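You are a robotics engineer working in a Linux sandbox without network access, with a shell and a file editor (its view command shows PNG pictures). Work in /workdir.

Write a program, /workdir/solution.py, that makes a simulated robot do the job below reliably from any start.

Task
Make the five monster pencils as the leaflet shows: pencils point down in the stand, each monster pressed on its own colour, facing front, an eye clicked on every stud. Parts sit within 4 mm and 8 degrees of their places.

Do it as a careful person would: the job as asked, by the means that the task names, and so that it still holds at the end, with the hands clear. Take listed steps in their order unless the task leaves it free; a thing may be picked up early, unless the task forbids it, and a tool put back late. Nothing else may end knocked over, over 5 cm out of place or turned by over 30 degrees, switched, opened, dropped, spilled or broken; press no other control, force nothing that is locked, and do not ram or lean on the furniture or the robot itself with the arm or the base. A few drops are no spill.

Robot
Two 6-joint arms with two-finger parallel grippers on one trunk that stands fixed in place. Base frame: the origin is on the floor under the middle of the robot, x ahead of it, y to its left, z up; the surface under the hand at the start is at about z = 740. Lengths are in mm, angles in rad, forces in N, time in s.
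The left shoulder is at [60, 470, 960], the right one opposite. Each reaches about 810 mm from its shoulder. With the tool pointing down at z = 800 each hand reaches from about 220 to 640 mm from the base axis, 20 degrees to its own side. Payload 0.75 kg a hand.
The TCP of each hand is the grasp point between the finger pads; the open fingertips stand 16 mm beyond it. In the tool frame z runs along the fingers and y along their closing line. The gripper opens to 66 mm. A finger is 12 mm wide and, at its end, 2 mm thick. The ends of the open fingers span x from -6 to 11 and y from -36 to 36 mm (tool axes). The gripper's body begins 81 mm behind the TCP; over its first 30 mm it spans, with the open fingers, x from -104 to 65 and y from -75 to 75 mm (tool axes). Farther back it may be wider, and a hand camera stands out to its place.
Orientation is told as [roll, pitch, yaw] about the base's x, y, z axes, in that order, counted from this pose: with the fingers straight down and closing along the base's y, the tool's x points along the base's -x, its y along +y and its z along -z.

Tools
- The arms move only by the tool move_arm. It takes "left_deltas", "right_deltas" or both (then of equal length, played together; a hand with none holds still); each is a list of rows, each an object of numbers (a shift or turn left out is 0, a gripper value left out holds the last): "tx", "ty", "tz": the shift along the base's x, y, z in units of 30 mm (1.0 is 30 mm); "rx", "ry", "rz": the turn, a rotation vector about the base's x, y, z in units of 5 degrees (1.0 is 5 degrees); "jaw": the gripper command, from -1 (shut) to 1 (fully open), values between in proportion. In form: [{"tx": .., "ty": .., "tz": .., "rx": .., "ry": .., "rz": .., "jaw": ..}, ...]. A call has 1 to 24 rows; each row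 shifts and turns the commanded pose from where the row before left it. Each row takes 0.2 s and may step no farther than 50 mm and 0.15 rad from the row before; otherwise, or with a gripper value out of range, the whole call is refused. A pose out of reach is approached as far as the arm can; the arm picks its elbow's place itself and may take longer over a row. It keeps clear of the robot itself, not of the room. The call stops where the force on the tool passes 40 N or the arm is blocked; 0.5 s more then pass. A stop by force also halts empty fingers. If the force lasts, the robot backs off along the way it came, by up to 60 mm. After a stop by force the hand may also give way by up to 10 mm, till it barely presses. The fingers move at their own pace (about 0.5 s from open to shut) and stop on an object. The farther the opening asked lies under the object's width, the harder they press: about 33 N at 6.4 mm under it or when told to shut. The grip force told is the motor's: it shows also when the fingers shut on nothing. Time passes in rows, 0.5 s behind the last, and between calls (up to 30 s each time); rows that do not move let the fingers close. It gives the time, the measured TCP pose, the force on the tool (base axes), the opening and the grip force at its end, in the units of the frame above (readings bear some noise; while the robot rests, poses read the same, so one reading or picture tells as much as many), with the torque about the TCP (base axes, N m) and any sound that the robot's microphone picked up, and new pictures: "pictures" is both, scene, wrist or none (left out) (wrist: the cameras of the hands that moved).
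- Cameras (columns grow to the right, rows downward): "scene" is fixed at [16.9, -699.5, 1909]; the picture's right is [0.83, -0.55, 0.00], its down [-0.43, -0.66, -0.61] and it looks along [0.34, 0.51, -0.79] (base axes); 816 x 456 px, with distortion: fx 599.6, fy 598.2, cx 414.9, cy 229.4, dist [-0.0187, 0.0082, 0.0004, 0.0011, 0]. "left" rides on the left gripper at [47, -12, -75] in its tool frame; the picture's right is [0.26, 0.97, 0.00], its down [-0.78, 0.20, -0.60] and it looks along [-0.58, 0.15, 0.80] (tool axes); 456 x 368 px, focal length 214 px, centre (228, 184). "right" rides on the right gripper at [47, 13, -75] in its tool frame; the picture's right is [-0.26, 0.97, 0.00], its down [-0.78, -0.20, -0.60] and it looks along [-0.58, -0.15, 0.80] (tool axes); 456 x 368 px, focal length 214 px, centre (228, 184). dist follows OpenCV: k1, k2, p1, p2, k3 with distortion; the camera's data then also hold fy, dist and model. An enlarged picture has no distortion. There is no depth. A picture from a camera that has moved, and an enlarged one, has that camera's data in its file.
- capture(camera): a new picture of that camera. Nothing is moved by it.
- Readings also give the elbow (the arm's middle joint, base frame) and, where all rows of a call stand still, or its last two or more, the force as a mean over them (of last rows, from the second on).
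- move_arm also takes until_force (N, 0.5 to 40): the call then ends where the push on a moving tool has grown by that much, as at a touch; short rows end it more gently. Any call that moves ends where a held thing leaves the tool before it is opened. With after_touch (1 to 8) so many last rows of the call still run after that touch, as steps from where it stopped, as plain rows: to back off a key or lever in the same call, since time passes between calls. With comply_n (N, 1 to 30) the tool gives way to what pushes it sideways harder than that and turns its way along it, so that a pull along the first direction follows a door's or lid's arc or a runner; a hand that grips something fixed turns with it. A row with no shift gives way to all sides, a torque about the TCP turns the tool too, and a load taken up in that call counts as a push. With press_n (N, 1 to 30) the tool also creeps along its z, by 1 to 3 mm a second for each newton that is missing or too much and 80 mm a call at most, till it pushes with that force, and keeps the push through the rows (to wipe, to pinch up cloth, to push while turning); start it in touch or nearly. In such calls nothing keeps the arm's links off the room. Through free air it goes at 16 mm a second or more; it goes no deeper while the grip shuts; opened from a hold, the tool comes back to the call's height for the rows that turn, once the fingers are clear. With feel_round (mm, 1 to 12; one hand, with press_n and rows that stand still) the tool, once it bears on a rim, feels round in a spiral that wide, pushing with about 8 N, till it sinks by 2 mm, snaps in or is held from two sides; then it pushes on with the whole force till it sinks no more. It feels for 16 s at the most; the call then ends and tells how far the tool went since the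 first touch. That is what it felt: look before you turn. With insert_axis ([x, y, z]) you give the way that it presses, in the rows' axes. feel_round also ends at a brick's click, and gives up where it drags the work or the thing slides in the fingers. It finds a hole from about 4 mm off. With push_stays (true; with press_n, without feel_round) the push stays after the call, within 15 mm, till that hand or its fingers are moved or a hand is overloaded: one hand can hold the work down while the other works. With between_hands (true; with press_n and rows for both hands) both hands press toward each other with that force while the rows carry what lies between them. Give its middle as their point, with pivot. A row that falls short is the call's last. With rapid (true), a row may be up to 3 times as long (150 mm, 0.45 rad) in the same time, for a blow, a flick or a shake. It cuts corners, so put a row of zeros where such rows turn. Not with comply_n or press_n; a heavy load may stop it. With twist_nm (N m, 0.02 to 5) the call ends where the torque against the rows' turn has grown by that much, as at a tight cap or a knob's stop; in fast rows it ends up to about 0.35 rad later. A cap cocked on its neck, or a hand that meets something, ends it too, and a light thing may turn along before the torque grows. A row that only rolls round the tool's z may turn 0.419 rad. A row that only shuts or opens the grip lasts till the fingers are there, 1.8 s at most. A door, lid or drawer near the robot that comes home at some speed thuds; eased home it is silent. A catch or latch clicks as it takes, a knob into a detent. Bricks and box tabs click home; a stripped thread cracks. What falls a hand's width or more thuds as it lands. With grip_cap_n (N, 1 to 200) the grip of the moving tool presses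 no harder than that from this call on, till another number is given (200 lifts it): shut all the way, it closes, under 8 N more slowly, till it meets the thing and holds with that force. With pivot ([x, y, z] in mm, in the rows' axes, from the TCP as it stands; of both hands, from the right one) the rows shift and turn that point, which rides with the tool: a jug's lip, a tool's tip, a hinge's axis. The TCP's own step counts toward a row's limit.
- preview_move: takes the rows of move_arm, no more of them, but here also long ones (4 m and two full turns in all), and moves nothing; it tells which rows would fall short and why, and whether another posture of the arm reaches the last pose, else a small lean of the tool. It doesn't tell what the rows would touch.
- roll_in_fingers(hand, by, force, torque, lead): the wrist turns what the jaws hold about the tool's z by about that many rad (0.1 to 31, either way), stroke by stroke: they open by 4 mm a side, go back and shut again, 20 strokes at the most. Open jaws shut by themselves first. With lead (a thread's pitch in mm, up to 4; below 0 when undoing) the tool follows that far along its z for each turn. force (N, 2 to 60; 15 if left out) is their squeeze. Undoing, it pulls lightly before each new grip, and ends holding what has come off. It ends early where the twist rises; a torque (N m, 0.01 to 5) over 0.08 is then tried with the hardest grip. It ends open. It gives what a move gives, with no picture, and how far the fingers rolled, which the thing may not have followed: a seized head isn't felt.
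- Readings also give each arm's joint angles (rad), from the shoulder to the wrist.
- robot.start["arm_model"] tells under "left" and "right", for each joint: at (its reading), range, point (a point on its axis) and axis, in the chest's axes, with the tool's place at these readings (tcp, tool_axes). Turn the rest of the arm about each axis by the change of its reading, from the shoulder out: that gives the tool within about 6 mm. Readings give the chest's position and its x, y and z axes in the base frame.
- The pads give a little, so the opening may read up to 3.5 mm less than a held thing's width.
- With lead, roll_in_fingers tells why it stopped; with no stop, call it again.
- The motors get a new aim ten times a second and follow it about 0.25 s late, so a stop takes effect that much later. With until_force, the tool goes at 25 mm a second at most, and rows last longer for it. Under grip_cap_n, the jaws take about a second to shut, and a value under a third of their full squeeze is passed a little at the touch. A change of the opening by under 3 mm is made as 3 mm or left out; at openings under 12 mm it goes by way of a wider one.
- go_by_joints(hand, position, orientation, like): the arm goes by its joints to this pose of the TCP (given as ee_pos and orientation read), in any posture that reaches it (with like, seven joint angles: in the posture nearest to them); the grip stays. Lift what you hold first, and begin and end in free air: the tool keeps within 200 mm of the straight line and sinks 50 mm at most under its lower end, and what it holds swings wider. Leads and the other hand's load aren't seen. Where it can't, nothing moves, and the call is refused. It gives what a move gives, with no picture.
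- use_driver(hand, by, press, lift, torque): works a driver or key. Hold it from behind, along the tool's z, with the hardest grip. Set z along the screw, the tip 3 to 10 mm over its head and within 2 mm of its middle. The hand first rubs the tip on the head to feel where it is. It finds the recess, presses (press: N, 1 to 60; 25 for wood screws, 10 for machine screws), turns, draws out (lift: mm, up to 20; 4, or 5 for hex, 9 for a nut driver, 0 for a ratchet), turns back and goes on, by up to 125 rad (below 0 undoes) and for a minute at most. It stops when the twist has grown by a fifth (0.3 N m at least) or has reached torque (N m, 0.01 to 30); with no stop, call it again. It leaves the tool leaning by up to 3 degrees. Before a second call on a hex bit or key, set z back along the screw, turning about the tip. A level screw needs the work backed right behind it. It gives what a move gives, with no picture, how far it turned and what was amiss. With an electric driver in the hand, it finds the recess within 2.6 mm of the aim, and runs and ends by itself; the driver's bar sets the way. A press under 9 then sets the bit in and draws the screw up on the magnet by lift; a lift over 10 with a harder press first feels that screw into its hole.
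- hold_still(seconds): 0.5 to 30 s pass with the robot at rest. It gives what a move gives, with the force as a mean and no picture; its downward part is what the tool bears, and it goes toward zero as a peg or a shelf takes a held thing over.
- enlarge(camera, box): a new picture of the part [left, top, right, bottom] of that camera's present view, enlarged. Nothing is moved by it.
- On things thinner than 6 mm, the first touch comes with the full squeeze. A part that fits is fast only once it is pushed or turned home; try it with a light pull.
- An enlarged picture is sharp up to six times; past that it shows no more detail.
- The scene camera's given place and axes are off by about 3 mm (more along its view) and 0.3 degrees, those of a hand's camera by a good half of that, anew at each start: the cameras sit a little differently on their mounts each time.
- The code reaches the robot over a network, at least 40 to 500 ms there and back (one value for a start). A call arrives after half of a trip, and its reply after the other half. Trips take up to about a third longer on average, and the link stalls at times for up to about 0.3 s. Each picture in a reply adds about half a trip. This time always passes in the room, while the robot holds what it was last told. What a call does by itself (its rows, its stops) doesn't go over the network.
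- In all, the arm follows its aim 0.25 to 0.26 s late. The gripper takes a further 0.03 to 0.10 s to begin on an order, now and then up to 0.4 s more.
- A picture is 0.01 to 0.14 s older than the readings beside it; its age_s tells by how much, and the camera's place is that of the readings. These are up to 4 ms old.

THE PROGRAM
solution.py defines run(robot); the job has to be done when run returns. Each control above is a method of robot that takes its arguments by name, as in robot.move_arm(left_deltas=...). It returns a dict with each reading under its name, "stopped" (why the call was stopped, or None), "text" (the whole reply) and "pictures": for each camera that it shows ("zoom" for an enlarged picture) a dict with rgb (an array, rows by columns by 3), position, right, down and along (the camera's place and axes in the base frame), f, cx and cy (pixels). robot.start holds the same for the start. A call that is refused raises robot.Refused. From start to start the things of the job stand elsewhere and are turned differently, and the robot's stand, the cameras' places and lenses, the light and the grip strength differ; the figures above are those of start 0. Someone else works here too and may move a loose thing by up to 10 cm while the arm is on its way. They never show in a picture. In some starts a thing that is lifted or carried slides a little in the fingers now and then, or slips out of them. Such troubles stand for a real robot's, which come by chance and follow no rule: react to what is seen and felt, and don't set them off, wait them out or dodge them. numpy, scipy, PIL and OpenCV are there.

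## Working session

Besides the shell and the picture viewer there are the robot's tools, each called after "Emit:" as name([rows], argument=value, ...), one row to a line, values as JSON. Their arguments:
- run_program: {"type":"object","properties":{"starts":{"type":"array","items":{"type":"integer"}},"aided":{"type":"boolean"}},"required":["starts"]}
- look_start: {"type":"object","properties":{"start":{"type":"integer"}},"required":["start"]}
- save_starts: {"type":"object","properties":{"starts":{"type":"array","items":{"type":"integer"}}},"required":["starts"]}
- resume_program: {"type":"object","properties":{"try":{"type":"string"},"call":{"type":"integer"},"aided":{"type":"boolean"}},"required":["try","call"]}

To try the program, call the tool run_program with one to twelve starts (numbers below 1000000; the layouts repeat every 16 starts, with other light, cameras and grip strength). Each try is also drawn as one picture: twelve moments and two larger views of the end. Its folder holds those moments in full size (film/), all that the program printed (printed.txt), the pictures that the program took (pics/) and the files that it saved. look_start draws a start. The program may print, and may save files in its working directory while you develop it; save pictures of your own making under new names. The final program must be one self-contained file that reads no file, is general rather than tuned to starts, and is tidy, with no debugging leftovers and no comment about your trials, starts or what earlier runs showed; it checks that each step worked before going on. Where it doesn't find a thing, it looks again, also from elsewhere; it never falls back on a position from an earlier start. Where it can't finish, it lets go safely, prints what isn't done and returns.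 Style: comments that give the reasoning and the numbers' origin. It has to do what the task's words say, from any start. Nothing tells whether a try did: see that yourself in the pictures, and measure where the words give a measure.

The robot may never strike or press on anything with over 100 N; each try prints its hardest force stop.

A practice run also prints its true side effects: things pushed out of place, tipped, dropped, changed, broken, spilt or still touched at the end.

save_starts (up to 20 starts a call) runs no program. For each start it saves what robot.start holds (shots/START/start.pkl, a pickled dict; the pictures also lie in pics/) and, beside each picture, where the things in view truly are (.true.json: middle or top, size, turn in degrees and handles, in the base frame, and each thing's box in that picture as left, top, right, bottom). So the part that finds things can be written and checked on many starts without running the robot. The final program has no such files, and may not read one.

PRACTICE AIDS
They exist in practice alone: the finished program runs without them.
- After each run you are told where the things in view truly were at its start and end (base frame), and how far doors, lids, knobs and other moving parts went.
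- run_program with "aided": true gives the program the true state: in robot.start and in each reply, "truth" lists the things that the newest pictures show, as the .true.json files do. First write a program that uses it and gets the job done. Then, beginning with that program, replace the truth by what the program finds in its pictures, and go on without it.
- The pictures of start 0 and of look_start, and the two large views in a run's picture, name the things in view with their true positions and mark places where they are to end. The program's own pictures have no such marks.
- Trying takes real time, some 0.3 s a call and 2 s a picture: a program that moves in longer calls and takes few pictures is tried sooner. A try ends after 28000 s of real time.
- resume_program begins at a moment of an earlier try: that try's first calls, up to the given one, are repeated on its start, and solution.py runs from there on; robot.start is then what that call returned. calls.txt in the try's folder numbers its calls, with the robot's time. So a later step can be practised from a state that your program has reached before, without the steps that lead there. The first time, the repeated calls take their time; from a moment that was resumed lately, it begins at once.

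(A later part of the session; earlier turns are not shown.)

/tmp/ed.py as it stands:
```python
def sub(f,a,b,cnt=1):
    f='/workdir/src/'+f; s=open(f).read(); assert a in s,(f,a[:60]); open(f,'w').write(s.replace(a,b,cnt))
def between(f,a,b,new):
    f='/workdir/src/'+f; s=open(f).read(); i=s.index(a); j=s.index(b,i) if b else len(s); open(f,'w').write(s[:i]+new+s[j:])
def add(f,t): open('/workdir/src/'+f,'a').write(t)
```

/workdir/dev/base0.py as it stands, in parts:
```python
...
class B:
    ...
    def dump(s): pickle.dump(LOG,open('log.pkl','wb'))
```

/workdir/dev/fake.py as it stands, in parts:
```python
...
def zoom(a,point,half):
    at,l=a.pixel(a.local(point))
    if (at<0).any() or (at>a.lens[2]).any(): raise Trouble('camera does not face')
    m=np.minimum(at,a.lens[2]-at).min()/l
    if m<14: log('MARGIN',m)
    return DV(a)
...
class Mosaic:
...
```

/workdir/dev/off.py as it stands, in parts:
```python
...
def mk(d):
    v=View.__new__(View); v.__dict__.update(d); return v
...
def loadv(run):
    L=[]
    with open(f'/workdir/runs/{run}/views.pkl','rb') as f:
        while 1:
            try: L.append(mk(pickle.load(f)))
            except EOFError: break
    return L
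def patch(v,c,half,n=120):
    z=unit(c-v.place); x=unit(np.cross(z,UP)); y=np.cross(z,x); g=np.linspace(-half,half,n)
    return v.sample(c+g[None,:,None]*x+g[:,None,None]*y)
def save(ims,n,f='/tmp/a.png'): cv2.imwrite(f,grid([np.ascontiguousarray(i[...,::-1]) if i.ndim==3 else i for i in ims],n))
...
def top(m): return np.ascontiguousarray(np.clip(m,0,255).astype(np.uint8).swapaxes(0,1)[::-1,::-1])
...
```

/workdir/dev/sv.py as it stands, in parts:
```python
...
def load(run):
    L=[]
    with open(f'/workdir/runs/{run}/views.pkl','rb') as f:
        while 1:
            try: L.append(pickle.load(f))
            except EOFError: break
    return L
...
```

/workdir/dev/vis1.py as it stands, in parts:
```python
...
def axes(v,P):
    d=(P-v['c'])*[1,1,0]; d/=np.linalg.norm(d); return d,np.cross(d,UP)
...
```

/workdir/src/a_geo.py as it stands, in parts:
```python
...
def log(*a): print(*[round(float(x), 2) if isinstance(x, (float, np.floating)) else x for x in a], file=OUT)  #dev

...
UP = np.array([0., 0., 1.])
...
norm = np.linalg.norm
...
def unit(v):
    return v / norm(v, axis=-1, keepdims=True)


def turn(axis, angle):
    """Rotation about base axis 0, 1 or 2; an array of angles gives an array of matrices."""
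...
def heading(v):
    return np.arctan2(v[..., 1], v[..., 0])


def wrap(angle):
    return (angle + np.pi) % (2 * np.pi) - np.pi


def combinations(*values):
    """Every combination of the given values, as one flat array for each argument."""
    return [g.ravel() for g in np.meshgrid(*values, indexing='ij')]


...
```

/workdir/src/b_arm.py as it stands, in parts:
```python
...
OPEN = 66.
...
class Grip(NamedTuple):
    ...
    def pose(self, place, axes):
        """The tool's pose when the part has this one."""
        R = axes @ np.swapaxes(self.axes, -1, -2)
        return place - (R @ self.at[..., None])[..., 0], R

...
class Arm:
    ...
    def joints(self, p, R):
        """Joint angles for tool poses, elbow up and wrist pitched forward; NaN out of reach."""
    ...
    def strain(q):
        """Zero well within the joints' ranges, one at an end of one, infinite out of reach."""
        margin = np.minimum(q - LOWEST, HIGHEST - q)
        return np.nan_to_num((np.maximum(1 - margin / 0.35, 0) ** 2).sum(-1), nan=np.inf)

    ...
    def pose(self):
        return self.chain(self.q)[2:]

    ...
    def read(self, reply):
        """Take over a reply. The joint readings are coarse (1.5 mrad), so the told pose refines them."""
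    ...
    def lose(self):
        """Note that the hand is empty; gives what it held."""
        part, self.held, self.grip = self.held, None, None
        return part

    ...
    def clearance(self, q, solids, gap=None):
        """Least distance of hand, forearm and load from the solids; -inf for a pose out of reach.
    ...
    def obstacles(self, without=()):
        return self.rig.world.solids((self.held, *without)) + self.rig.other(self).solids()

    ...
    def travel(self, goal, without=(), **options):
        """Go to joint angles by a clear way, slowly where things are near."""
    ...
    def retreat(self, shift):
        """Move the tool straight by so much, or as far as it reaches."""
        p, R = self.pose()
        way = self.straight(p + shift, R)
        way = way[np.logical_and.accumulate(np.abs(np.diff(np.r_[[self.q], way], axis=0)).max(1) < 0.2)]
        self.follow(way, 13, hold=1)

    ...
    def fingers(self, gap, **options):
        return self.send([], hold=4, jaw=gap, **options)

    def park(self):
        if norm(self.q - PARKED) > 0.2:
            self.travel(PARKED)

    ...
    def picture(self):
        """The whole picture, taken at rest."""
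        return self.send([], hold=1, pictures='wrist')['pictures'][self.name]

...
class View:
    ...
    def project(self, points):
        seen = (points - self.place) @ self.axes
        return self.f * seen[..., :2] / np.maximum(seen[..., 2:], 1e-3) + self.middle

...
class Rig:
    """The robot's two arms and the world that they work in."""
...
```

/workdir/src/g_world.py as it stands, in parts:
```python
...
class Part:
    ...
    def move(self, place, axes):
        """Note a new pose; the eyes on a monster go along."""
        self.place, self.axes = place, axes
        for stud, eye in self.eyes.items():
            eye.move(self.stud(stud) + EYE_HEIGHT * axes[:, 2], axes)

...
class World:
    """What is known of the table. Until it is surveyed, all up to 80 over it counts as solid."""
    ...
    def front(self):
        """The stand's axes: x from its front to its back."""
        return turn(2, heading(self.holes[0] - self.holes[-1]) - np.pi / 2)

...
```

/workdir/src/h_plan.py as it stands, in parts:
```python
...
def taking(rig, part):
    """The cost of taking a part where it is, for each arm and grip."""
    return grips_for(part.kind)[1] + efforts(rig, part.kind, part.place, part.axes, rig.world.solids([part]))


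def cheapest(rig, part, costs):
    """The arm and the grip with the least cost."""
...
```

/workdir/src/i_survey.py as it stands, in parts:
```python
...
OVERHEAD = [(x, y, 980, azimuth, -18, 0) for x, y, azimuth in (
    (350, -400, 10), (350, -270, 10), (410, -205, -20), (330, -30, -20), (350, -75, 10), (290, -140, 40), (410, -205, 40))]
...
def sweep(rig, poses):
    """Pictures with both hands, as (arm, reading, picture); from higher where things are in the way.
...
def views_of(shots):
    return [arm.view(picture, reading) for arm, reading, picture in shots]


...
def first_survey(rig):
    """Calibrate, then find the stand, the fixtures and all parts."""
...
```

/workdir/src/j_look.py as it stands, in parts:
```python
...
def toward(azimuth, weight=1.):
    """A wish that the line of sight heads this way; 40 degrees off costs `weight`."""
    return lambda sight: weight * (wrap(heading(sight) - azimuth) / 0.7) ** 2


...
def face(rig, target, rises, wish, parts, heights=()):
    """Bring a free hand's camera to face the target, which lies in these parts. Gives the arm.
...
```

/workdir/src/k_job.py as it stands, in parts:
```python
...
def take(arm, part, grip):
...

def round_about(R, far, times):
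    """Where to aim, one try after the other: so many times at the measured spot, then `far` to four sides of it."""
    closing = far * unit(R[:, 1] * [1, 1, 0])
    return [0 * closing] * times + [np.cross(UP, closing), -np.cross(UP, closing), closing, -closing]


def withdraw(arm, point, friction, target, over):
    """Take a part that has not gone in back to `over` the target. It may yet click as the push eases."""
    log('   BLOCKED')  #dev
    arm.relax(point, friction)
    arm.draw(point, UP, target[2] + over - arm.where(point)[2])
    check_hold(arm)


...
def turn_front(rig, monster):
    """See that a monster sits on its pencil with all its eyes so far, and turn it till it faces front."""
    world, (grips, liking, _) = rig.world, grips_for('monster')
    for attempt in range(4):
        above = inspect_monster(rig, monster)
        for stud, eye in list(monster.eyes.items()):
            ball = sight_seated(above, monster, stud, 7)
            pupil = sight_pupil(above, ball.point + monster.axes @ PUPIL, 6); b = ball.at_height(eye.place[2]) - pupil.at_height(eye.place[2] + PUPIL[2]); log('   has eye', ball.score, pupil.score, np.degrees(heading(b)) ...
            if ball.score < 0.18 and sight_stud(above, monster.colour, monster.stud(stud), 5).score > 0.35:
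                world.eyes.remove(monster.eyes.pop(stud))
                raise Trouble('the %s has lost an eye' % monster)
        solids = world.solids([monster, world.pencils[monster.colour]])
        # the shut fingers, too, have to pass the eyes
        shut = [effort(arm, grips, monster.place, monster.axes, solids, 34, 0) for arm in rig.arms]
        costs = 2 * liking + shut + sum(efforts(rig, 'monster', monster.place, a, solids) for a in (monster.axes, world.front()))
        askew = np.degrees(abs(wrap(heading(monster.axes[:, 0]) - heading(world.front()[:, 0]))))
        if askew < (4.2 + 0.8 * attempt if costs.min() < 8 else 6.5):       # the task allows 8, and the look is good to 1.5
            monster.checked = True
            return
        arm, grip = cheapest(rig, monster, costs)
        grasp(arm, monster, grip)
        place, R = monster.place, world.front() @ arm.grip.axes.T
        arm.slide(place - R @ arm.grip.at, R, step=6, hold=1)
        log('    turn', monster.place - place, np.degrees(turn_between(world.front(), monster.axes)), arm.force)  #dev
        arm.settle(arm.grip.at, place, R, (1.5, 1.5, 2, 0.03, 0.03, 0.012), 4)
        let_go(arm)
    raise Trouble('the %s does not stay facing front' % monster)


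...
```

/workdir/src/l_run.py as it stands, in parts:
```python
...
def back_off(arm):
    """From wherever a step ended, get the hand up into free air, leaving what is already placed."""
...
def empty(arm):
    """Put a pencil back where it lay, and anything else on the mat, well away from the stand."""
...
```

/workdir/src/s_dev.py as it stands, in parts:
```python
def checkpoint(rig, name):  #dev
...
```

```bash
cd /workdir; cat > /tmp/e2.py <<'E'
exec(open('/workdir/dev/ed.py').read())
between('k_job.py', "def round_about(R, far, times):", "def withdraw(", '''def round_about(R, far, first):
    """Where to aim in six tries: the `first` at the measured spot, four `far` to its sides, the rest at it again."""
    closing = far * unit(R[:, 1] * [1, 1, 0])
    sides = [np.cross(UP, closing), -np.cross(UP, closing), closing, -closing]
    return [np.zeros(3)] * first + sides + [np.zeros(3)] * (2 - first)


''')
sub('k_job.py', """        askew = np.degrees(abs(wrap(heading(monster.axes[:, 0]) - heading(world.front()[:, 0]))))
        if askew < (""", """        askew = wrap(heading(monster.axes[:, 0]) - heading(world.front()[:, 0]))
        if np.degrees(abs(askew)) < (""")
sub('k_job.py', """        place, R = monster.place, world.front() @ arm.grip.axes.T
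""", """        beyond = np.clip(-0.7 * askew, -0.09, 0.09) * (attempt > 0)     # what is left after a turn has sprung back
        place, R = monster.place, turn(2, beyond) @ world.front() @ arm.grip.axes.T
""")
E
python3 /tmp/e2.py; python3 build.py; cat build.py; cat dev/fakeall.sh; ls dev; grep -n "DROPPED" -B25 -A25 src/t_*.py | head -80
```

```text
"""python3 build.py [final] [extra files...]: join src/[a-s]_*.py (+ extras) into solution.py"""
import sys,glob,re
final='final' in sys.argv; extra=[a for a in sys.argv[1:] if a.endswith('.py')]; ck=[a for a in sys.argv[1:] if ':' in a]
files=sorted(glob.glob('/workdir/src/[a-s]_*.py'))+['/workdir/src/'+e for e in extra]
out=[]
for f in files:
    for l in open(f):
        if l.rstrip().endswith('#dev'):
            if not final: out.append(l)
        elif l.lstrip().startswith('#final '):
            if final: out.append(l.replace('#final ',''))
        else: out.append(l)
s=''.join(out)
for c in ck:
    import base64,pickle
    r,n=c.split(':'); b=open(f'/workdir/runs/{r}/ck_{n}.pkl','rb').read(); s+='\nBLOB=%r\n'%base64.b64encode(b); print('resume',r,'call',pickle.loads(b)[0])
if final: s=re.sub(r'\n{4,}','\n\n\n',s).rstrip()+'\n'
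open('/workdir/solution.py','w').write(s)
cd /workdir; for p in "0 4" "1 2" "5 6" "7 11" "15 13"; do for n in $p; do python3 dev/fake.py $n & done; wait; done; for n in 0 4 1 2 5 6 7 11 15 13; do echo $n staged $(grep -c "choose.*array" /tmp/fake$n.txt) $(grep "yaw" /tmp/fake$n.txt | awk '{print $2}') maxcost $(grep "grip .*cost" /tmp/fake$n.txt | awk '{print $NF}' | sort -n | tail -3) look $(grep "look " /tmp/fake$n.txt | awk '{print $NF}' | sort -n | tail -3); grep -E "TROUBLE|Error|line |MARGIN|OVERLAP|BLOCKED|NO CLICK" /tmp/fake$n.txt | head -12; done
ba.py
base0.py
comp.py
ed.py
fake.py
fakeall.sh
fit.py
hand.py
kin0.py
lib1.py
lib2.py
meas.py
off.py
sfm.py
show.py
sum.sh
sv.py
t1.py
t2.py
t3.py
t4.py
t5.py
t6.py
t7.py
t8.py
t9.py
u.py
vis1.py
src/t_5.py-6-    try:
src/t_5.py-7-        # the fingers, seen by the other hand
src/t_5.py-8-        for roll in (0, 180):
src/t_5.py-9-            R = tool(0, 30, 0); p = np.array([380., -20 + w.holes[2][1], 990])
src/t_5.py-10-            arm, obs = (Rr, L) if roll == 0 else (L, Rr)
src/t_5.py-11-            obs.park(); arm.travel(arm.joints(p, R), hold=2, jaw=20)
src/t_5.py-12-            tip = arm.where(np.array([0, 0, 0.]))
src/t_5.py-13-            q, c = vantage(obs, [tip], (-10, 0, -20), toward(-np.pi / 2 * arm.side, 6), w.solids(), w.solids() + arm.solids())
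src/t_5.py-14-            obs.travel(q, hold=2, jaw=OPEN); rig.tag = 'fingers'; obs.zoom(tip, 45); arm.zoom(tip, 45); obs.park()
src/t_5.py-15-    except Trouble as t: log('T', t)
src/t_5.py-16-    eyes = sorted(w.eyes, key=lambda e: e.place[0] + 0.01 * e.place[1])
src/t_5.py-17-    for k, (off, aside, high) in enumerate([(90, 0, 60), (60, 0, 120), (30, 5, 200), (30, -5, 200), (0, 8, 200), (0, -8, 200)]):
src/t_5.py-18-        eye = eyes[k]
src/t_5.py-19-        try:
src/t_5.py-20-            rig.tag = 'eye%d' % k
src/t_5.py-21-            inspect_eye(rig, eye)
src/t_5.py-22-            az = np.array([off, -off, 180 - off, off - 180.]); R = tool(az, 12, 0)
src/t_5.py-23-            G = Grip(np.tile([2.5 - aside, 0, 11.5], (4, 1)), np.swapaxes(R, 1, 2))
src/t_5.py-24-            c = np.array([effort(a, G, eye.place, eye.axes, w.solids([eye]), 26) for a in rig.arms]); s, i = np.unravel_index(c.argmin(), c.shape); arm = rig.arms[s]
src/t_5.py-25-            log('TEST', off, aside, az[i], arm.name, c.min(), T(rig, 'eye', eye.place))
src/t_5.py-26-            take(arm, eye, G.only(i))
src/t_5.py-27-            log('RESULT gap', arm.gap, T(rig, 'eye', eye.place))
src/t_5.py-28-            spot = np.r_[w.holes[2][:2] + [-130, -60 + 50 * k], MAT + high]
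src/t_5.py-29-            arm.travel(arm.joints(spot, tool(-30 * (1 if s == 0 else -1), 12, 0)), hold=2); has_slid(arm)
src/t_5.py-30-            arm.lose(); arm.fingers(OPEN); rig.call('hold_still', seconds=2); arm.picture()
src/t_5.py:31:            log('DROPPED', spot, [(t['centre'], t['yaw'], t['tilt']) for t in rig.truth if t['name'].endswith('eye')])
src/t_5.py-32-        except Trouble as t:
src/t_5.py-33-            log('T', t)
src/t_5.py-34-            for arm in rig.arms:
src/t_5.py-35-                if arm.held: arm.lose()
src/t_5.py-36-                back_off(arm)
src/t_5.py-37-    try:
src/t_5.py-38-        rig.tag = 'monster'
src/t_5.py-39-        for c, high, y in ('green', 110, -20), ('orange', 190, 120):
src/t_5.py-40-            m = w.monsters[c]; inspect_monster(rig, m); arm, grip = cheapest(rig, m, taking(rig, m)); take(arm, m, grip)
src/t_5.py-41-            spot = np.r_[w.holes[2][:2] + [-100, y], MAT + high]
src/t_5.py-42-            arm.travel(arm.joints(spot, arm.pose()[1]), hold=2); has_slid(arm)
src/t_5.py-43-            arm.lose(); arm.fingers(OPEN); rig.call('hold_still', seconds=2); arm.picture()
src/t_5.py:44:            log('DROPPED', spot, [(t['centre'], t['yaw'], t['tilt']) for t in rig.truth if t['name'].endswith('monster')])
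src/t_5.py-45-    except Trouble as t: log('T', t)
src/t_5.py-46-    views = views_of(sweep(rig, OVERHEAD)); pickle.dump([v.__dict__ for v in views], open('over_end.pkl', 'wb')); checkpoint(rig, 'end')
```

```bash
cd /workdir; for s in 80 85 91; do echo == $s; grep "DROPPED" runs/032_start$s/o.txt | python3 -c "
import sys,re
for l in sys.stdin:
    spot=l[8:l.index(']')+1]; L=eval(l[l.index(']')+1:])
    print(spot,[x for x in L if x[2]>5 or x[0][2]>800 or x[0][2]<757])
"; ls runs/032_start$s | tr '\n' ' '; echo; done; cat dev/off.py
```

```text
== 80
[390. -37. 809.] []
[390.  13. 869.] []
[420.   3. 859.] [([459.0, 4.0, 768.0], -65.0, 95)]
calls.txt ck_end.pkl ck_surveyed.pkl film film.png imprints.pkl o.txt over.pkl over_end.pkl pics printed.txt solution.py views.pkl 
== 85
[388.  11. 809.] []
[388.  61. 869.] []
[418.  51. 859.] []
calls.txt ck_end.pkl ck_surveyed.pkl film film.png imprints.pkl o.txt over.pkl over_end.pkl pics printed.txt solution.py views.pkl 
== 91
[400.  57. 809.] []
calls.txt ck_end.pkl ck_surveyed.pkl film film.png imprints.pkl o.txt over.pkl over_end.pkl pics printed.txt solution.py views.pkl 
"""offline: load a survey run and calibrate"""
import os,sys,pickle; os.environ['LOGF']='/dev/null'; exec(open('/workdir/solution.py').read()); OUT=sys.stdout
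sys.path.insert(0,'/workdir/dev'); from u import grid
class FakeRobot:
    def __init__(s,n): s.start=pickle.load(open(f'/workdir/shots/{n%16}/start.pkl','rb'))
def survey_of(run):
    D=pickle.load(open(f'/workdir/runs/{run}/D.pkl','rb')); rig=Rig(FakeRobot(int(run.split('start')[1])),World()); shots=[]
    for name,reading,rgb,mount,lens,truth in D:
        arm=rig.arms[name=='right']; arm.mount=arm.told_mount=mount; arm.lens=lens; arm.reading=reading
        v=arm.view(dict(rgb=rgb,f=lens[0],cx=lens[1][0],cy=lens[1][1])); v.truth=truth; shots.append((arm,reading,v))
    return rig,shots
def mk(d):
    v=View.__new__(View); v.__dict__.update(d); return v
def views_of(r): return [mk(d) for n,d in pickle.load(open(f'/tmp/{r}.pkl','rb'))]
def loadv(run):
    L=[]
    with open(f'/workdir/runs/{run}/views.pkl','rb') as f:
        while 1:
            try: L.append(mk(pickle.load(f)))
            except EOFError: break
    return L
def patch(v,c,half,n=120):
    z=unit(c-v.place); x=unit(np.cross(z,UP)); y=np.cross(z,x); g=np.linspace(-half,half,n)
    return v.sample(c+g[None,:,None]*x+g[:,None,None]*y)
def save(ims,n,f='/tmp/a.png'): cv2.imwrite(f,grid([np.ascontiguousarray(i[...,::-1]) if i.ndim==3 else i for i in ims],n))
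def survey_views(run): return [mk({**d,'arm':n}) for n,d in pickle.load(open(f'/workdir/runs/{run}/survey.pkl','rb'))]
SHIFT={0:(0,0),8:(0,0),10:(0,0),12:(0,0),1:(-50,0),3:(-50,0),2:(-50,50),4:(-100,150),5:(0,50),6:(-50,100),14:(-50,100),7:(-100,0),9:(-100,0),11:(0,100),13:(0,100),15:(-100,100)}
TP=dict(purple=233,red=271,blue=309,green=347,orange=385); TM=dict(green=(530,-242,-81),orange=(530,-317,-93),purple=(615,-205,-90),red=(615,-280,-85),blue=(615,-355,-104))
def surveyed(run):
    S,cal,marks,T=pickle.load(open(f'/workdir/runs/{run}/S.pkl','rb')); n=int(run.split('start')[1]); rig=Rig(FakeRobot(n),World())
    for a,(o,m) in zip(rig.arms,cal): a.offset,a.mount=o,m
    return rig,[(rig.arms[nm=='right'],r,p) for nm,r,p in S],marks,T,np.r_[SHIFT[n%16],0]
R22=['022_start%d'%n for n in (8,20,23,27,30,31,34,44)]
def top(m): return np.ascontiguousarray(np.clip(m,0,255).astype(np.uint8).swapaxes(0,1)[::-1,::-1])
def prep(r):
    rig,shots,marks,T,d=surveyed(r)
    for arm in rig.arms:
        V=[a.view(p,q) for a,q,p in shots if a is arm][:6]
        m=Mosaic(V,np.array([440.,100-200*arm.side,749]),(120,200),8); px=m.rgb[m.seen&(m.value<250)]; b=px[:,2]/px[:,0]; g=np.median((px/px.mean(1,keepdims=True))[b>np.median(b)],0); arm.balance=1/g
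    return [a.view(p,q) for a,q,p in shots],marks,T,d
def old(n):
    V=loadv(f'021_start{n}'); S=survey_views(f'021_start{n}')
    for v in V+S: v.open=np.ones(v.rgb.shape[:2],np.uint8)
    m=Mosaic([S[k] for k in (12,13,14,15)],np.array([440.,-100,749]),(120,200),8); px=m.rgb[m.seen&(m.value<250)&(m.value>70)]; b=px[:,2]/px[:,0]; g=np.median((px/px.mean(1,keepdims=True))[b>np.median(b)],0)
    for v in V: v.rgb=np.minimum(v.rgb/g,255).astype(np.uint8)
    return V
def mark(v,c,half,n,*pts):
    im=patch(v,c,half,n).copy(); z=unit(c-v.place); x=unit(np.cross(z,UP)); y=np.cross(z,x)
    for p,r in pts:
        d=p-v.place; d=d*((c-v.place)@z)/(d@z)+v.place-c; cv2.circle(im,(int(16*((d@x+half)/2/half*(n-1))),int(16*((d@y+half)/2/half*(n-1)))),int(16*r*n/2/half),(0,255,0),1,cv2.LINE_AA,4)
    return im
import base64
class Rb: start={}
def ck(r,n): return restore(Rb,base64.b64encode(open(f'/workdir/runs/{r}/ck_{n}.pkl','rb').read()))
```

View /workdir/runs/032_start80/film.png

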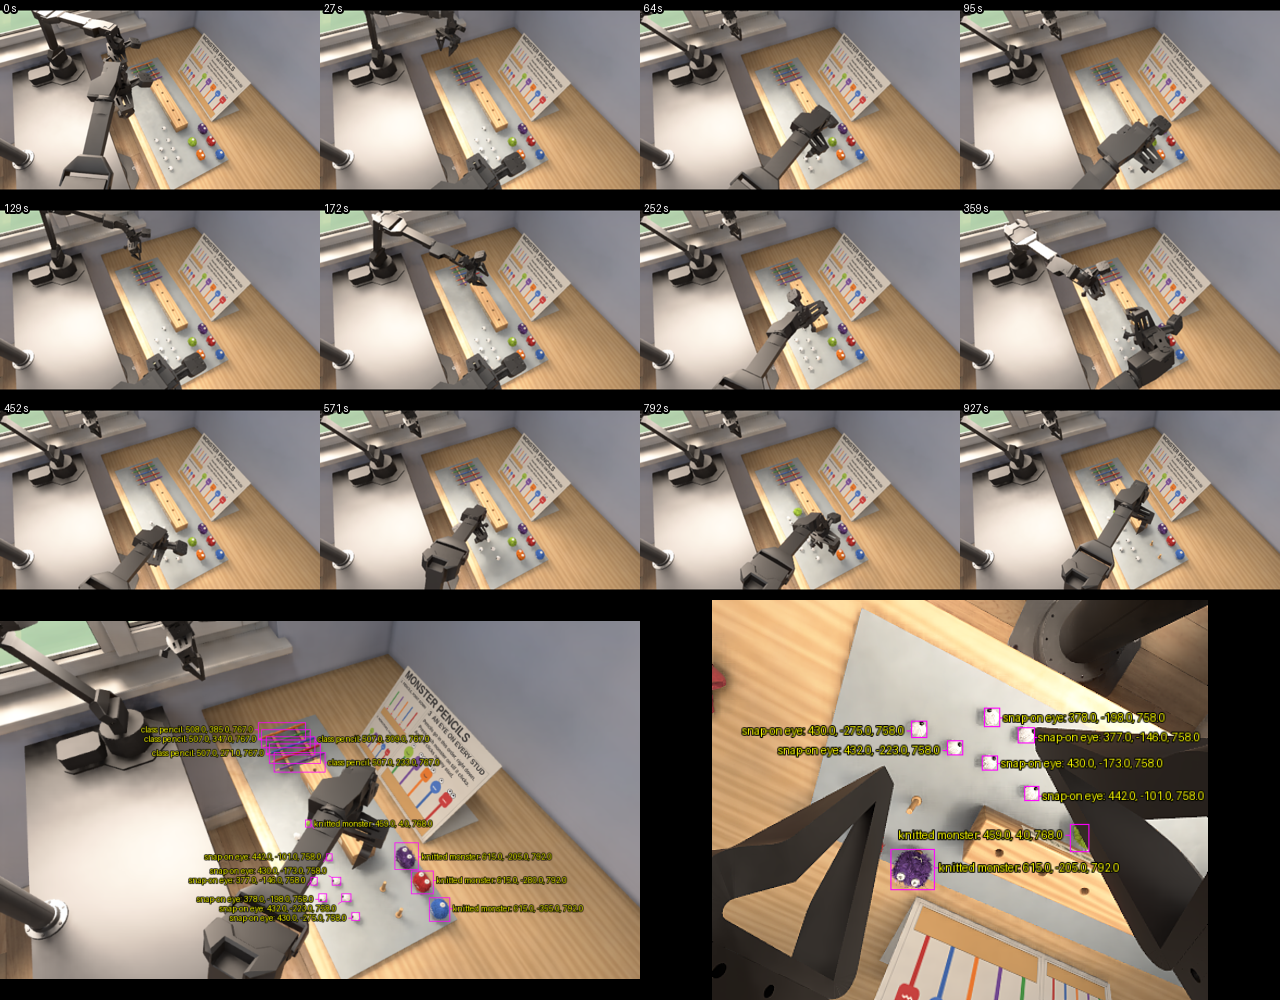

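```bash
cd /workdir; cat > /tmp/d1.py <<'E'
exec(open('/workdir/dev/off.py').read())
ims=[]
for s in 80,85,91:
    V=[mk(d) for d in pickle.load(open(f'/workdir/runs/032_start{s}/over_end.pkl','rb'))]
    m=Mosaic(V,np.array([450.,0+(s!=80)*50,761.]),(190,380),1.0)
    ims.append(top(m.rgb))
cv2.imwrite('/tmp/a.png',np.vstack(ims)[...,::-1])
E
python3 /tmp/d1.py
```

```text
(no output)
```

View /tmp/a.png

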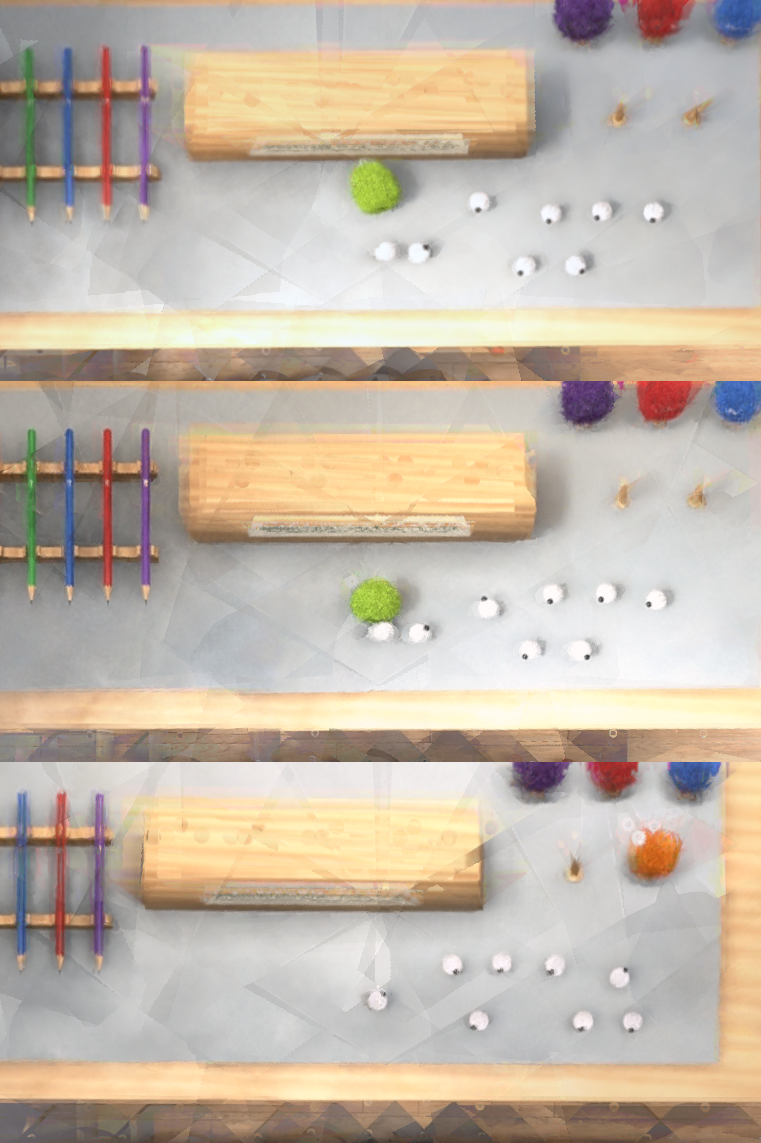

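```bash
cd /workdir; cat > src/t_9.py <<'E'


def run(robot):
    rig = Rig(robot, World()); first_survey(rig); w = rig.world; rng = np.random.default_rng(int(rig.time * 10))
    rig.tag = 'prep'
    def all_true(kind): return [t for t in rig.truth if t['name'].endswith(kind)]
    jobs = sorted(w.eyes, key=lambda e: -e.place[1])[:4] + [w.monsters[c] for c in (('green', 'orange', 'purple') if rng.random() < 0.5 else ('orange', 'red', 'blue'))]
    spots = [(-150, 150), (-150, 80), (-150, 10), (-150, -60), (-90, 130), (-90, 30), (-90, -70)]
    for part, (x, y) in zip(jobs, spots):
        try:
            (inspect_eye if part.kind == 'eye' else inspect_monster)(rig, part)
            arm, grip = cheapest(rig, part, taking(rig, part)); take(arm, part, grip)
            spot = np.r_[w.holes[2][:2] + [x, y], w.level + (34 if part.kind == 'eye' else 46)]
            az, tilt = combinations(np.arange(-180, 180, 20.), (75, 90, 110) if part.kind == 'eye' else (65, 75, 90))
            best = []
            for a, t in zip(az, tilt):
                for spin in np.arange(0, 360, 30):
                    axes = turn(2, np.radians(a)) @ turn(1, np.radians(t)) @ turn(2, np.radians(spin))
                    p, R = arm.grip.pose(spot, axes)
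                    if abs(R[2, 1]) < 0.3 and R[2, 2] < -0.6:
                        q = arm.joints(p, R)
                        if arm.strain(q) < 1 and arm.clearance(q, arm.obstacles(), OPEN)[0] > 8: best.append((q, a, t, spin))
            q, a, t, spin = best[rng.integers(len(best))]
            arm.travel(q, hold=2); arm.lose(); arm.fingers(OPEN); arm.retreat(60 * UP)
            part.move(spot - 20 * UP, np.eye(3))
            log('DROPPED', part, spot, a, t, spin)
        except (Trouble, ValueError) as t:
            log('T', t)
            for arm in rig.arms:
                back_off(arm); empty(arm)
    seen = {}
    shots = sweep(rig, OVERHEAD); views = views_of(shots); pickle.dump([v.__dict__ for v in views], open('over_end.pkl', 'wb'))
    for k, part in enumerate(jobs):
        try:
            rig.tag = 'find'; arm = face(rig, part.place, (-75, -67), from_above, [part]); arm.picture()
            t = min(all_true(part.kind), key=lambda t: norm(np.array(t['centre']) - part.place))
            part.move(np.array(t['centre'], float), np.eye(3)); log('LIES', k, part, t)
            half = 36 if part.kind == 'eye' else 54
            rig.tag = 'above %d %s' % (k, part); face(rig, part.place, (-75, -67, -59), from_above, [part]).zoom(part.place, half)
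            for a in (-1.2, 1.2):
                rig.tag = 'side %d %s' % (k, part); face(rig, part.place, (-52, -44), toward(a), [part]).zoom(part.place, half)
        except Trouble as t: log('T', t)
    for arm in rig.arms: arm.park()
    checkpoint(rig, 'end')
E
python3 build.py t_9.py
```

```text
(no output)
```

Emit:
run_program(starts=[176,181], aided=true)

```text
start 176: the program ran to its end; ended at 1198 s after 506 calls; force stops 0; side effects: none; picture: runs/041_start176/film.png
truly, at the start (base frame, mm): class pencil middle [507.0, 347.0, 767.0], turned -90.0 degrees; class pencil middle [507.0, 233.0, 767.0], turned -90.0 degrees; class pencil middle [507.0, 385.0, 767.0], turned -90.0 degrees; class pencil middle [507.0, 309.0, 767.0], turned -90.0 degrees; class pencil middle [507.0, 271.0, 767.0], turned -90.0 degrees; knitted monster middle [530.0, -242.0, 792.0], turned -81.0 degrees; snap-on eye middle [442.0, -101.0, 758.0], turned -98.0 degrees; knitted monster middle [615.0, -205.0, 792.0], turned -90.0 degrees; snap-on eye middle [432.0, -172.0, 758.0], turned -107.0 degrees; snap-on eye middle [432.0, -223.0, 758.0], turned -126.0 degrees; knitted monster middle [530.0, -317.0, 792.0], turned -93.0 degrees; snap-on eye middle [432.0, -276.0, 758.0], turned -97.0 degrees; snap-on eye middle [377.0, -145.0, 758.0], turned -126.0 degrees; knitted monster middle [615.0, -355.0, 792.0], turned -104.0 degrees; snap-on eye middle [377.0, -199.0, 758.0], turned -50.0 degrees; knitted monster middle [615.0, -280.0, 792.0], turned -85.0 degrees
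truly, at the end (base frame, mm): class pencil middle [507.0, 347.0, 767.0], turned -90.0 degrees; class pencil middle [507.0, 233.0, 767.0], turned -90.0 degrees; class pencil middle [507.0, 309.0, 767.0], turned -90.0 degrees; class pencil middle [507.0, 271.0, 767.0], turned -90.0 degrees; knitted monster middle [360.0, 103.0, 776.0], turned -120.0 degrees; snap-on eye middle [358.0, -57.0, 758.0], turned -91.0 degrees; knitted monster middle [430.0, -48.0, 764.0], turned 51.0 degrees; snap-on eye middle [361.0, -135.0, 758.0], turned 123.0 degrees; snap-on eye middle [431.0, -223.0, 758.0], turned -126.0 degrees; knitted monster middle [407.0, 71.0, 764.0], turned 132.0 degrees; snap-on eye middle [431.0, -276.0, 758.0], turned -97.0 degrees; snap-on eye middle [361.0, 24.0, 758.0], turned 120.0 degrees; knitted monster middle [614.0, -355.0, 792.0], turned -104.0 degrees; snap-on eye middle [405.0, -15.0, 758.0], turned 122.0 degrees; knitted monster middle [614.0, -280.0, 792.0], turned -85.0 degrees; snap-on eye middle [376.0, -250.0, 758.0], turned -111.0 degrees

start 181: the program ran to its end; ended at 1188 s after 513 calls; force stops 0; side effects: none; picture: runs/041_start181/film.png
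truly, at the start (base frame, mm): class pencil middle [507.0, 397.0, 767.0], turned -90.0 degrees; class pencil middle [507.0, 283.0, 767.0], turned -90.0 degrees; class pencil middle [507.0, 435.0, 767.0], turned -90.0 degrees; class pencil middle [507.0, 359.0, 767.0], turned -90.0 degrees; class pencil middle [507.0, 321.0, 767.0], turned -90.0 degrees; knitted monster middle [530.0, -192.0, 792.0], turned -81.0 degrees; snap-on eye middle [419.0, -56.0, 758.0], turned 112.0 degrees; knitted monster middle [615.0, -155.0, 792.0], turned -90.0 degrees; snap-on eye middle [432.0, -122.0, 758.0], turned -107.0 degrees; snap-on eye middle [432.0, -173.0, 758.0], turned -126.0 degrees; knitted monster middle [530.0, -267.0, 792.0], turned -93.0 degrees; snap-on eye middle [432.0, -226.0, 758.0], turned -97.0 degrees; snap-on eye middle [377.0, -95.0, 758.0], turned -126.0 degrees; knitted monster middle [615.0, -305.0, 792.0], turned -104.0 degrees; snap-on eye middle [377.0, -149.0, 758.0], turned -50.0 degrees; knitted monster middle [615.0, -230.0, 792.0], turned -85.0 degrees
truly, at the end (base frame, mm): class pencil middle [507.0, 396.0, 767.0], turned -90.0 degrees; class pencil middle [507.0, 282.0, 767.0], turned -90.0 degrees; class pencil middle [507.0, 434.0, 767.0], turned -90.0 degrees; class pencil middle [507.0, 358.0, 767.0], turned -90.0 degrees; class pencil middle [507.0, 320.0, 767.0], turned -90.0 degrees; knitted monster middle [360.0, 75.0, 776.0], turned -89.0 degrees; snap-on eye middle [361.0, -6.0, 758.0], turned 121.0 degrees; knitted monster middle [432.0, -8.0, 764.0], turned 150.0 degrees; snap-on eye middle [402.0, -47.0, 758.0], turned -91.0 degrees; snap-on eye middle [430.0, -173.0, 758.0], turned -126.0 degrees; knitted monster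 middle [429.0, 96.0, 772.0], turned 98.0 degrees; snap-on eye middle [429.0, -226.0, 758.0], turned -97.0 degrees; snap-on eye middle [446.0, -108.0, 758.0], turned 116.0 degrees; knitted monster middle [611.0, -306.0, 792.0], turned -103.0 degrees; snap-on eye middle [404.0, 34.0, 758.0], turned 179.0 degrees; knitted monster middle [612.0, -231.0, 792.0], turned -85.0 degrees
```

```bash
cd /workdir; grep -h "DROPPED\|LIES\|^T " runs/041_*/o.txt | sed "s/'size.*'yaw'/yaw/; s/'box.*//" | cut -c1-200; cat > /tmp/d2.py <<'E'
exec(open('/workdir/dev/off.py').read())
ims=[];im2=[]
for s in 176,181:
    for v in loadv(f'041_start{s}'):
        if v.tag.startswith(('above','side')):
            c=v.place+v.axes@np.r_[(np.array(v.rgb.shape[1::-1])/2-v.middle)/v.f,1]*((758-v.place[2])/(v.axes@np.r_[(np.array(v.rgb.shape[1::-1])/2-v.middle)/v.f,1])[2])
            (ims if 'eye' in v.tag else im2).append(patch(v,c,26 if 'eye' in v.tag else 48,200))
save(ims,6); save(im2,6,'/tmp/b.png')
E
python3 /tmp/d2.py
```

```text
T high <= 0
T high <= 0
T high <= 0
T high <= 0
T high <= 0
DROPPED orange monster [432.   53.  792.5] -140.0 75 270
DROPPED purple monster [432.  -47.  792.5] 140.0 75 0
LIES 0 white eye {'name': 'snap-on eye', 'centre': [358.0, -57.0, 758.0], yaw: -91.0, 'tilt': 0, 'foot_top_z': [749.0, 768.0]}
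LIES 1 white eye {'name': 'snap-on eye', 'centre': [361.0, 24.0, 758.0], yaw: 120.0, 'tilt': 0, 'foot_top_z': [749.0, 768.0]}
LIES 2 white eye {'name': 'snap-on eye', 'centre': [361.0, -135.0, 758.0], yaw: 123.0, 'tilt': 0, 'foot_top_z': [749.0, 768.0]}
LIES 3 white eye {'name': 'snap-on eye', 'centre': [405.0, -15.0, 758.0], yaw: 122.0, 'tilt': 0, 'foot_top_z': [749.0, 768.0]}
LIES 4 green monster {'name': 'knitted monster', 'centre': [360.0, 103.0, 776.0], yaw: -120.0, 'tilt': 1, 'foot_top_z': [749.0, 803.0]}
LIES 5 orange monster {'name': 'knitted monster', 'centre': [407.0, 71.0, 764.0], yaw: 132.0, 'tilt': 91, 'foot_top_z': [748.0, 781.0]}
LIES 6 purple monster {'name': 'knitted monster', 'centre': [430.0, -48.0, 764.0], yaw: 51.0, 'tilt': 93, 'foot_top_z': [747.0, 782.0]}
T high <= 0
T high <= 0
T high <= 0
T high <= 0
T high <= 0
DROPPED orange monster [430. 101. 791.] -140.0 65 270
DROPPED purple monster [430.   1. 791.] -120.0 65 0
LIES 0 white eye {'name': 'snap-on eye', 'centre': [361.0, -6.0, 758.0], yaw: 121.0, 'tilt': 0, 'foot_top_z': [749.0, 768.0]}
LIES 1 white eye {'name': 'snap-on eye', 'centre': [402.0, -47.0, 758.0], yaw: -91.0, 'tilt': 0, 'foot_top_z': [749.0, 768.0]}
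LIES 2 white eye {'name': 'snap-on eye', 'centre': [402.0, -47.0, 758.0], yaw: -91.0, 'tilt': 0, 'foot_top_z': [749.0, 768.0]}
LIES 3 white eye {'name': 'snap-on eye', 'centre': [404.0, 34.0, 758.0], yaw: 179.0, 'tilt': 0, 'foot_top_z': [749.0, 768.0]}
LIES 4 green monster {'name': 'knitted monster', 'centre': [360.0, 75.0, 776.0], yaw: -89.0, 'tilt': 1, 'foot_top_z': [749.0, 803.0]}
LIES 5 orange monster {'name': 'knitted monster', 'centre': [429.0, 96.0, 772.0], yaw: 98.0, 'tilt': 86, 'foot_top_z': [745.0, 799.0]}
LIES 6 purple monster {'name': 'knitted monster', 'centre': [432.0, -8.0, 764.0], yaw: 150.0, 'tilt': 93, 'foot_top_z': [747.0, 782.0]}
```

View /tmp/a.png

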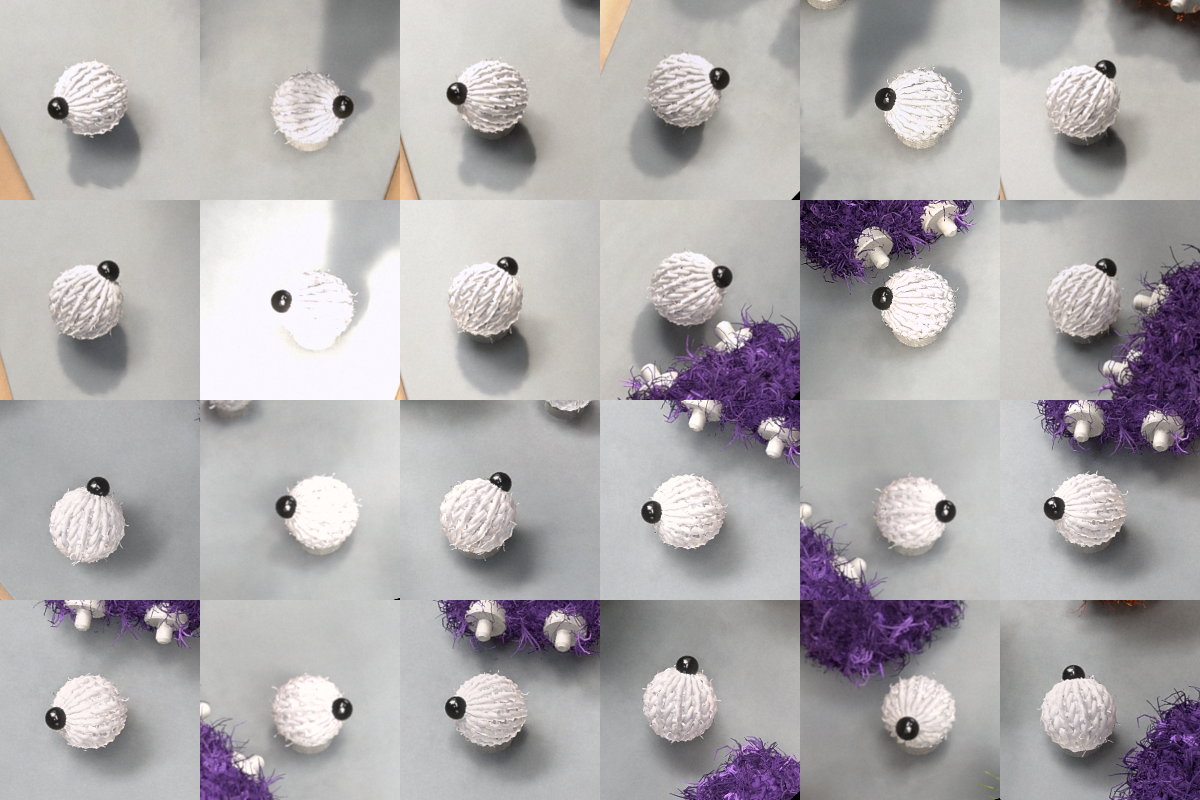

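View /tmp/b.png

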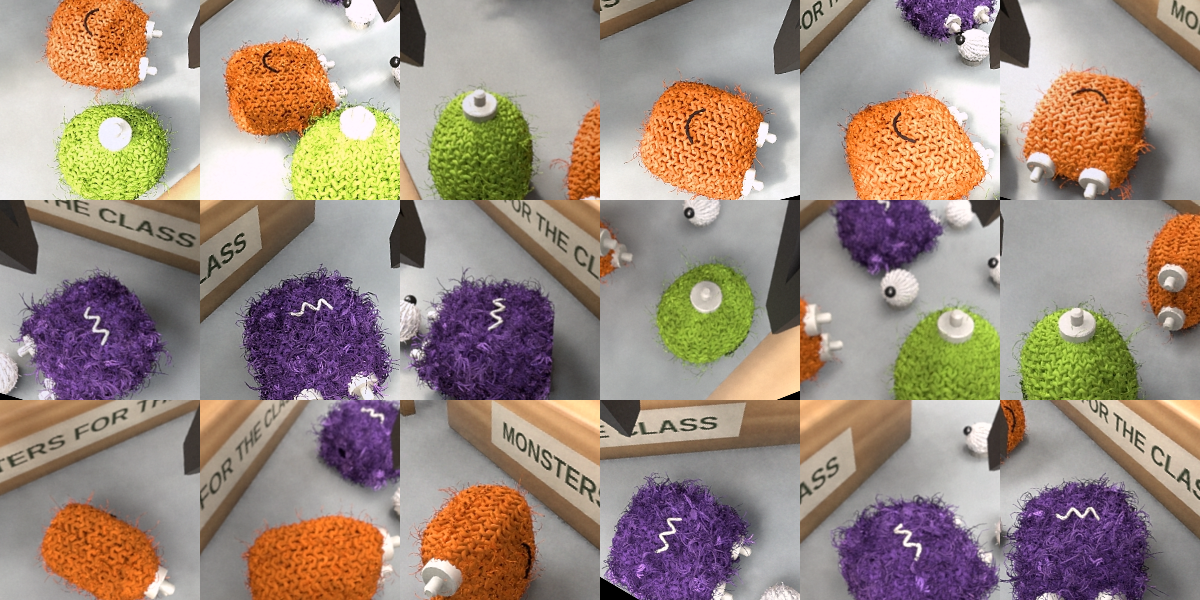

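```bash
cd /workdir; cat > /tmp/d1.py <<'E'
exec(open('/workdir/dev/off.py').read())
ims=[]
for s,c in (80,[389,-5,758.]),(85,[389,50,758.]):
    c=np.array(c); V=[mk(d) for d in pickle.load(open(f'/workdir/runs/032_start{s}/over_end.pkl','rb'))]+loadv(f'032_start{s}')[-12:]
    k=0
    for v in V:
        p=v.project(c)
        if (p>10).all() and (p<np.array(v.rgb.shape[1::-1])-10).all() and v.open[int(p[1]),int(p[0])] and k<12:
            ims.append(patch(v,c,24,160)); k+=1; print(s,np.degrees(heading(c-v.place)).round(),np.degrees(np.arcsin(unit(c-v.place)[2])).round(),end=' | ')
    while len(ims)%6: ims.append(ims[-1]*0)
save(ims,6)
E
python3 /tmp/d1.py
```

```text
80 -59.0 -70.0 | 80 -63.0 -48.0 | 80 91.0 -60.0 | 80 -13.0 -80.0 | 80 45.0 -74.0 | 80 49.0 -59.0 | 80 114.0 -19.0 | 85 -35.0 -77.0 | 85 -57.0 -54.0 | 85 36.0 -78.0 | 85 58.0 -54.0 | 
```

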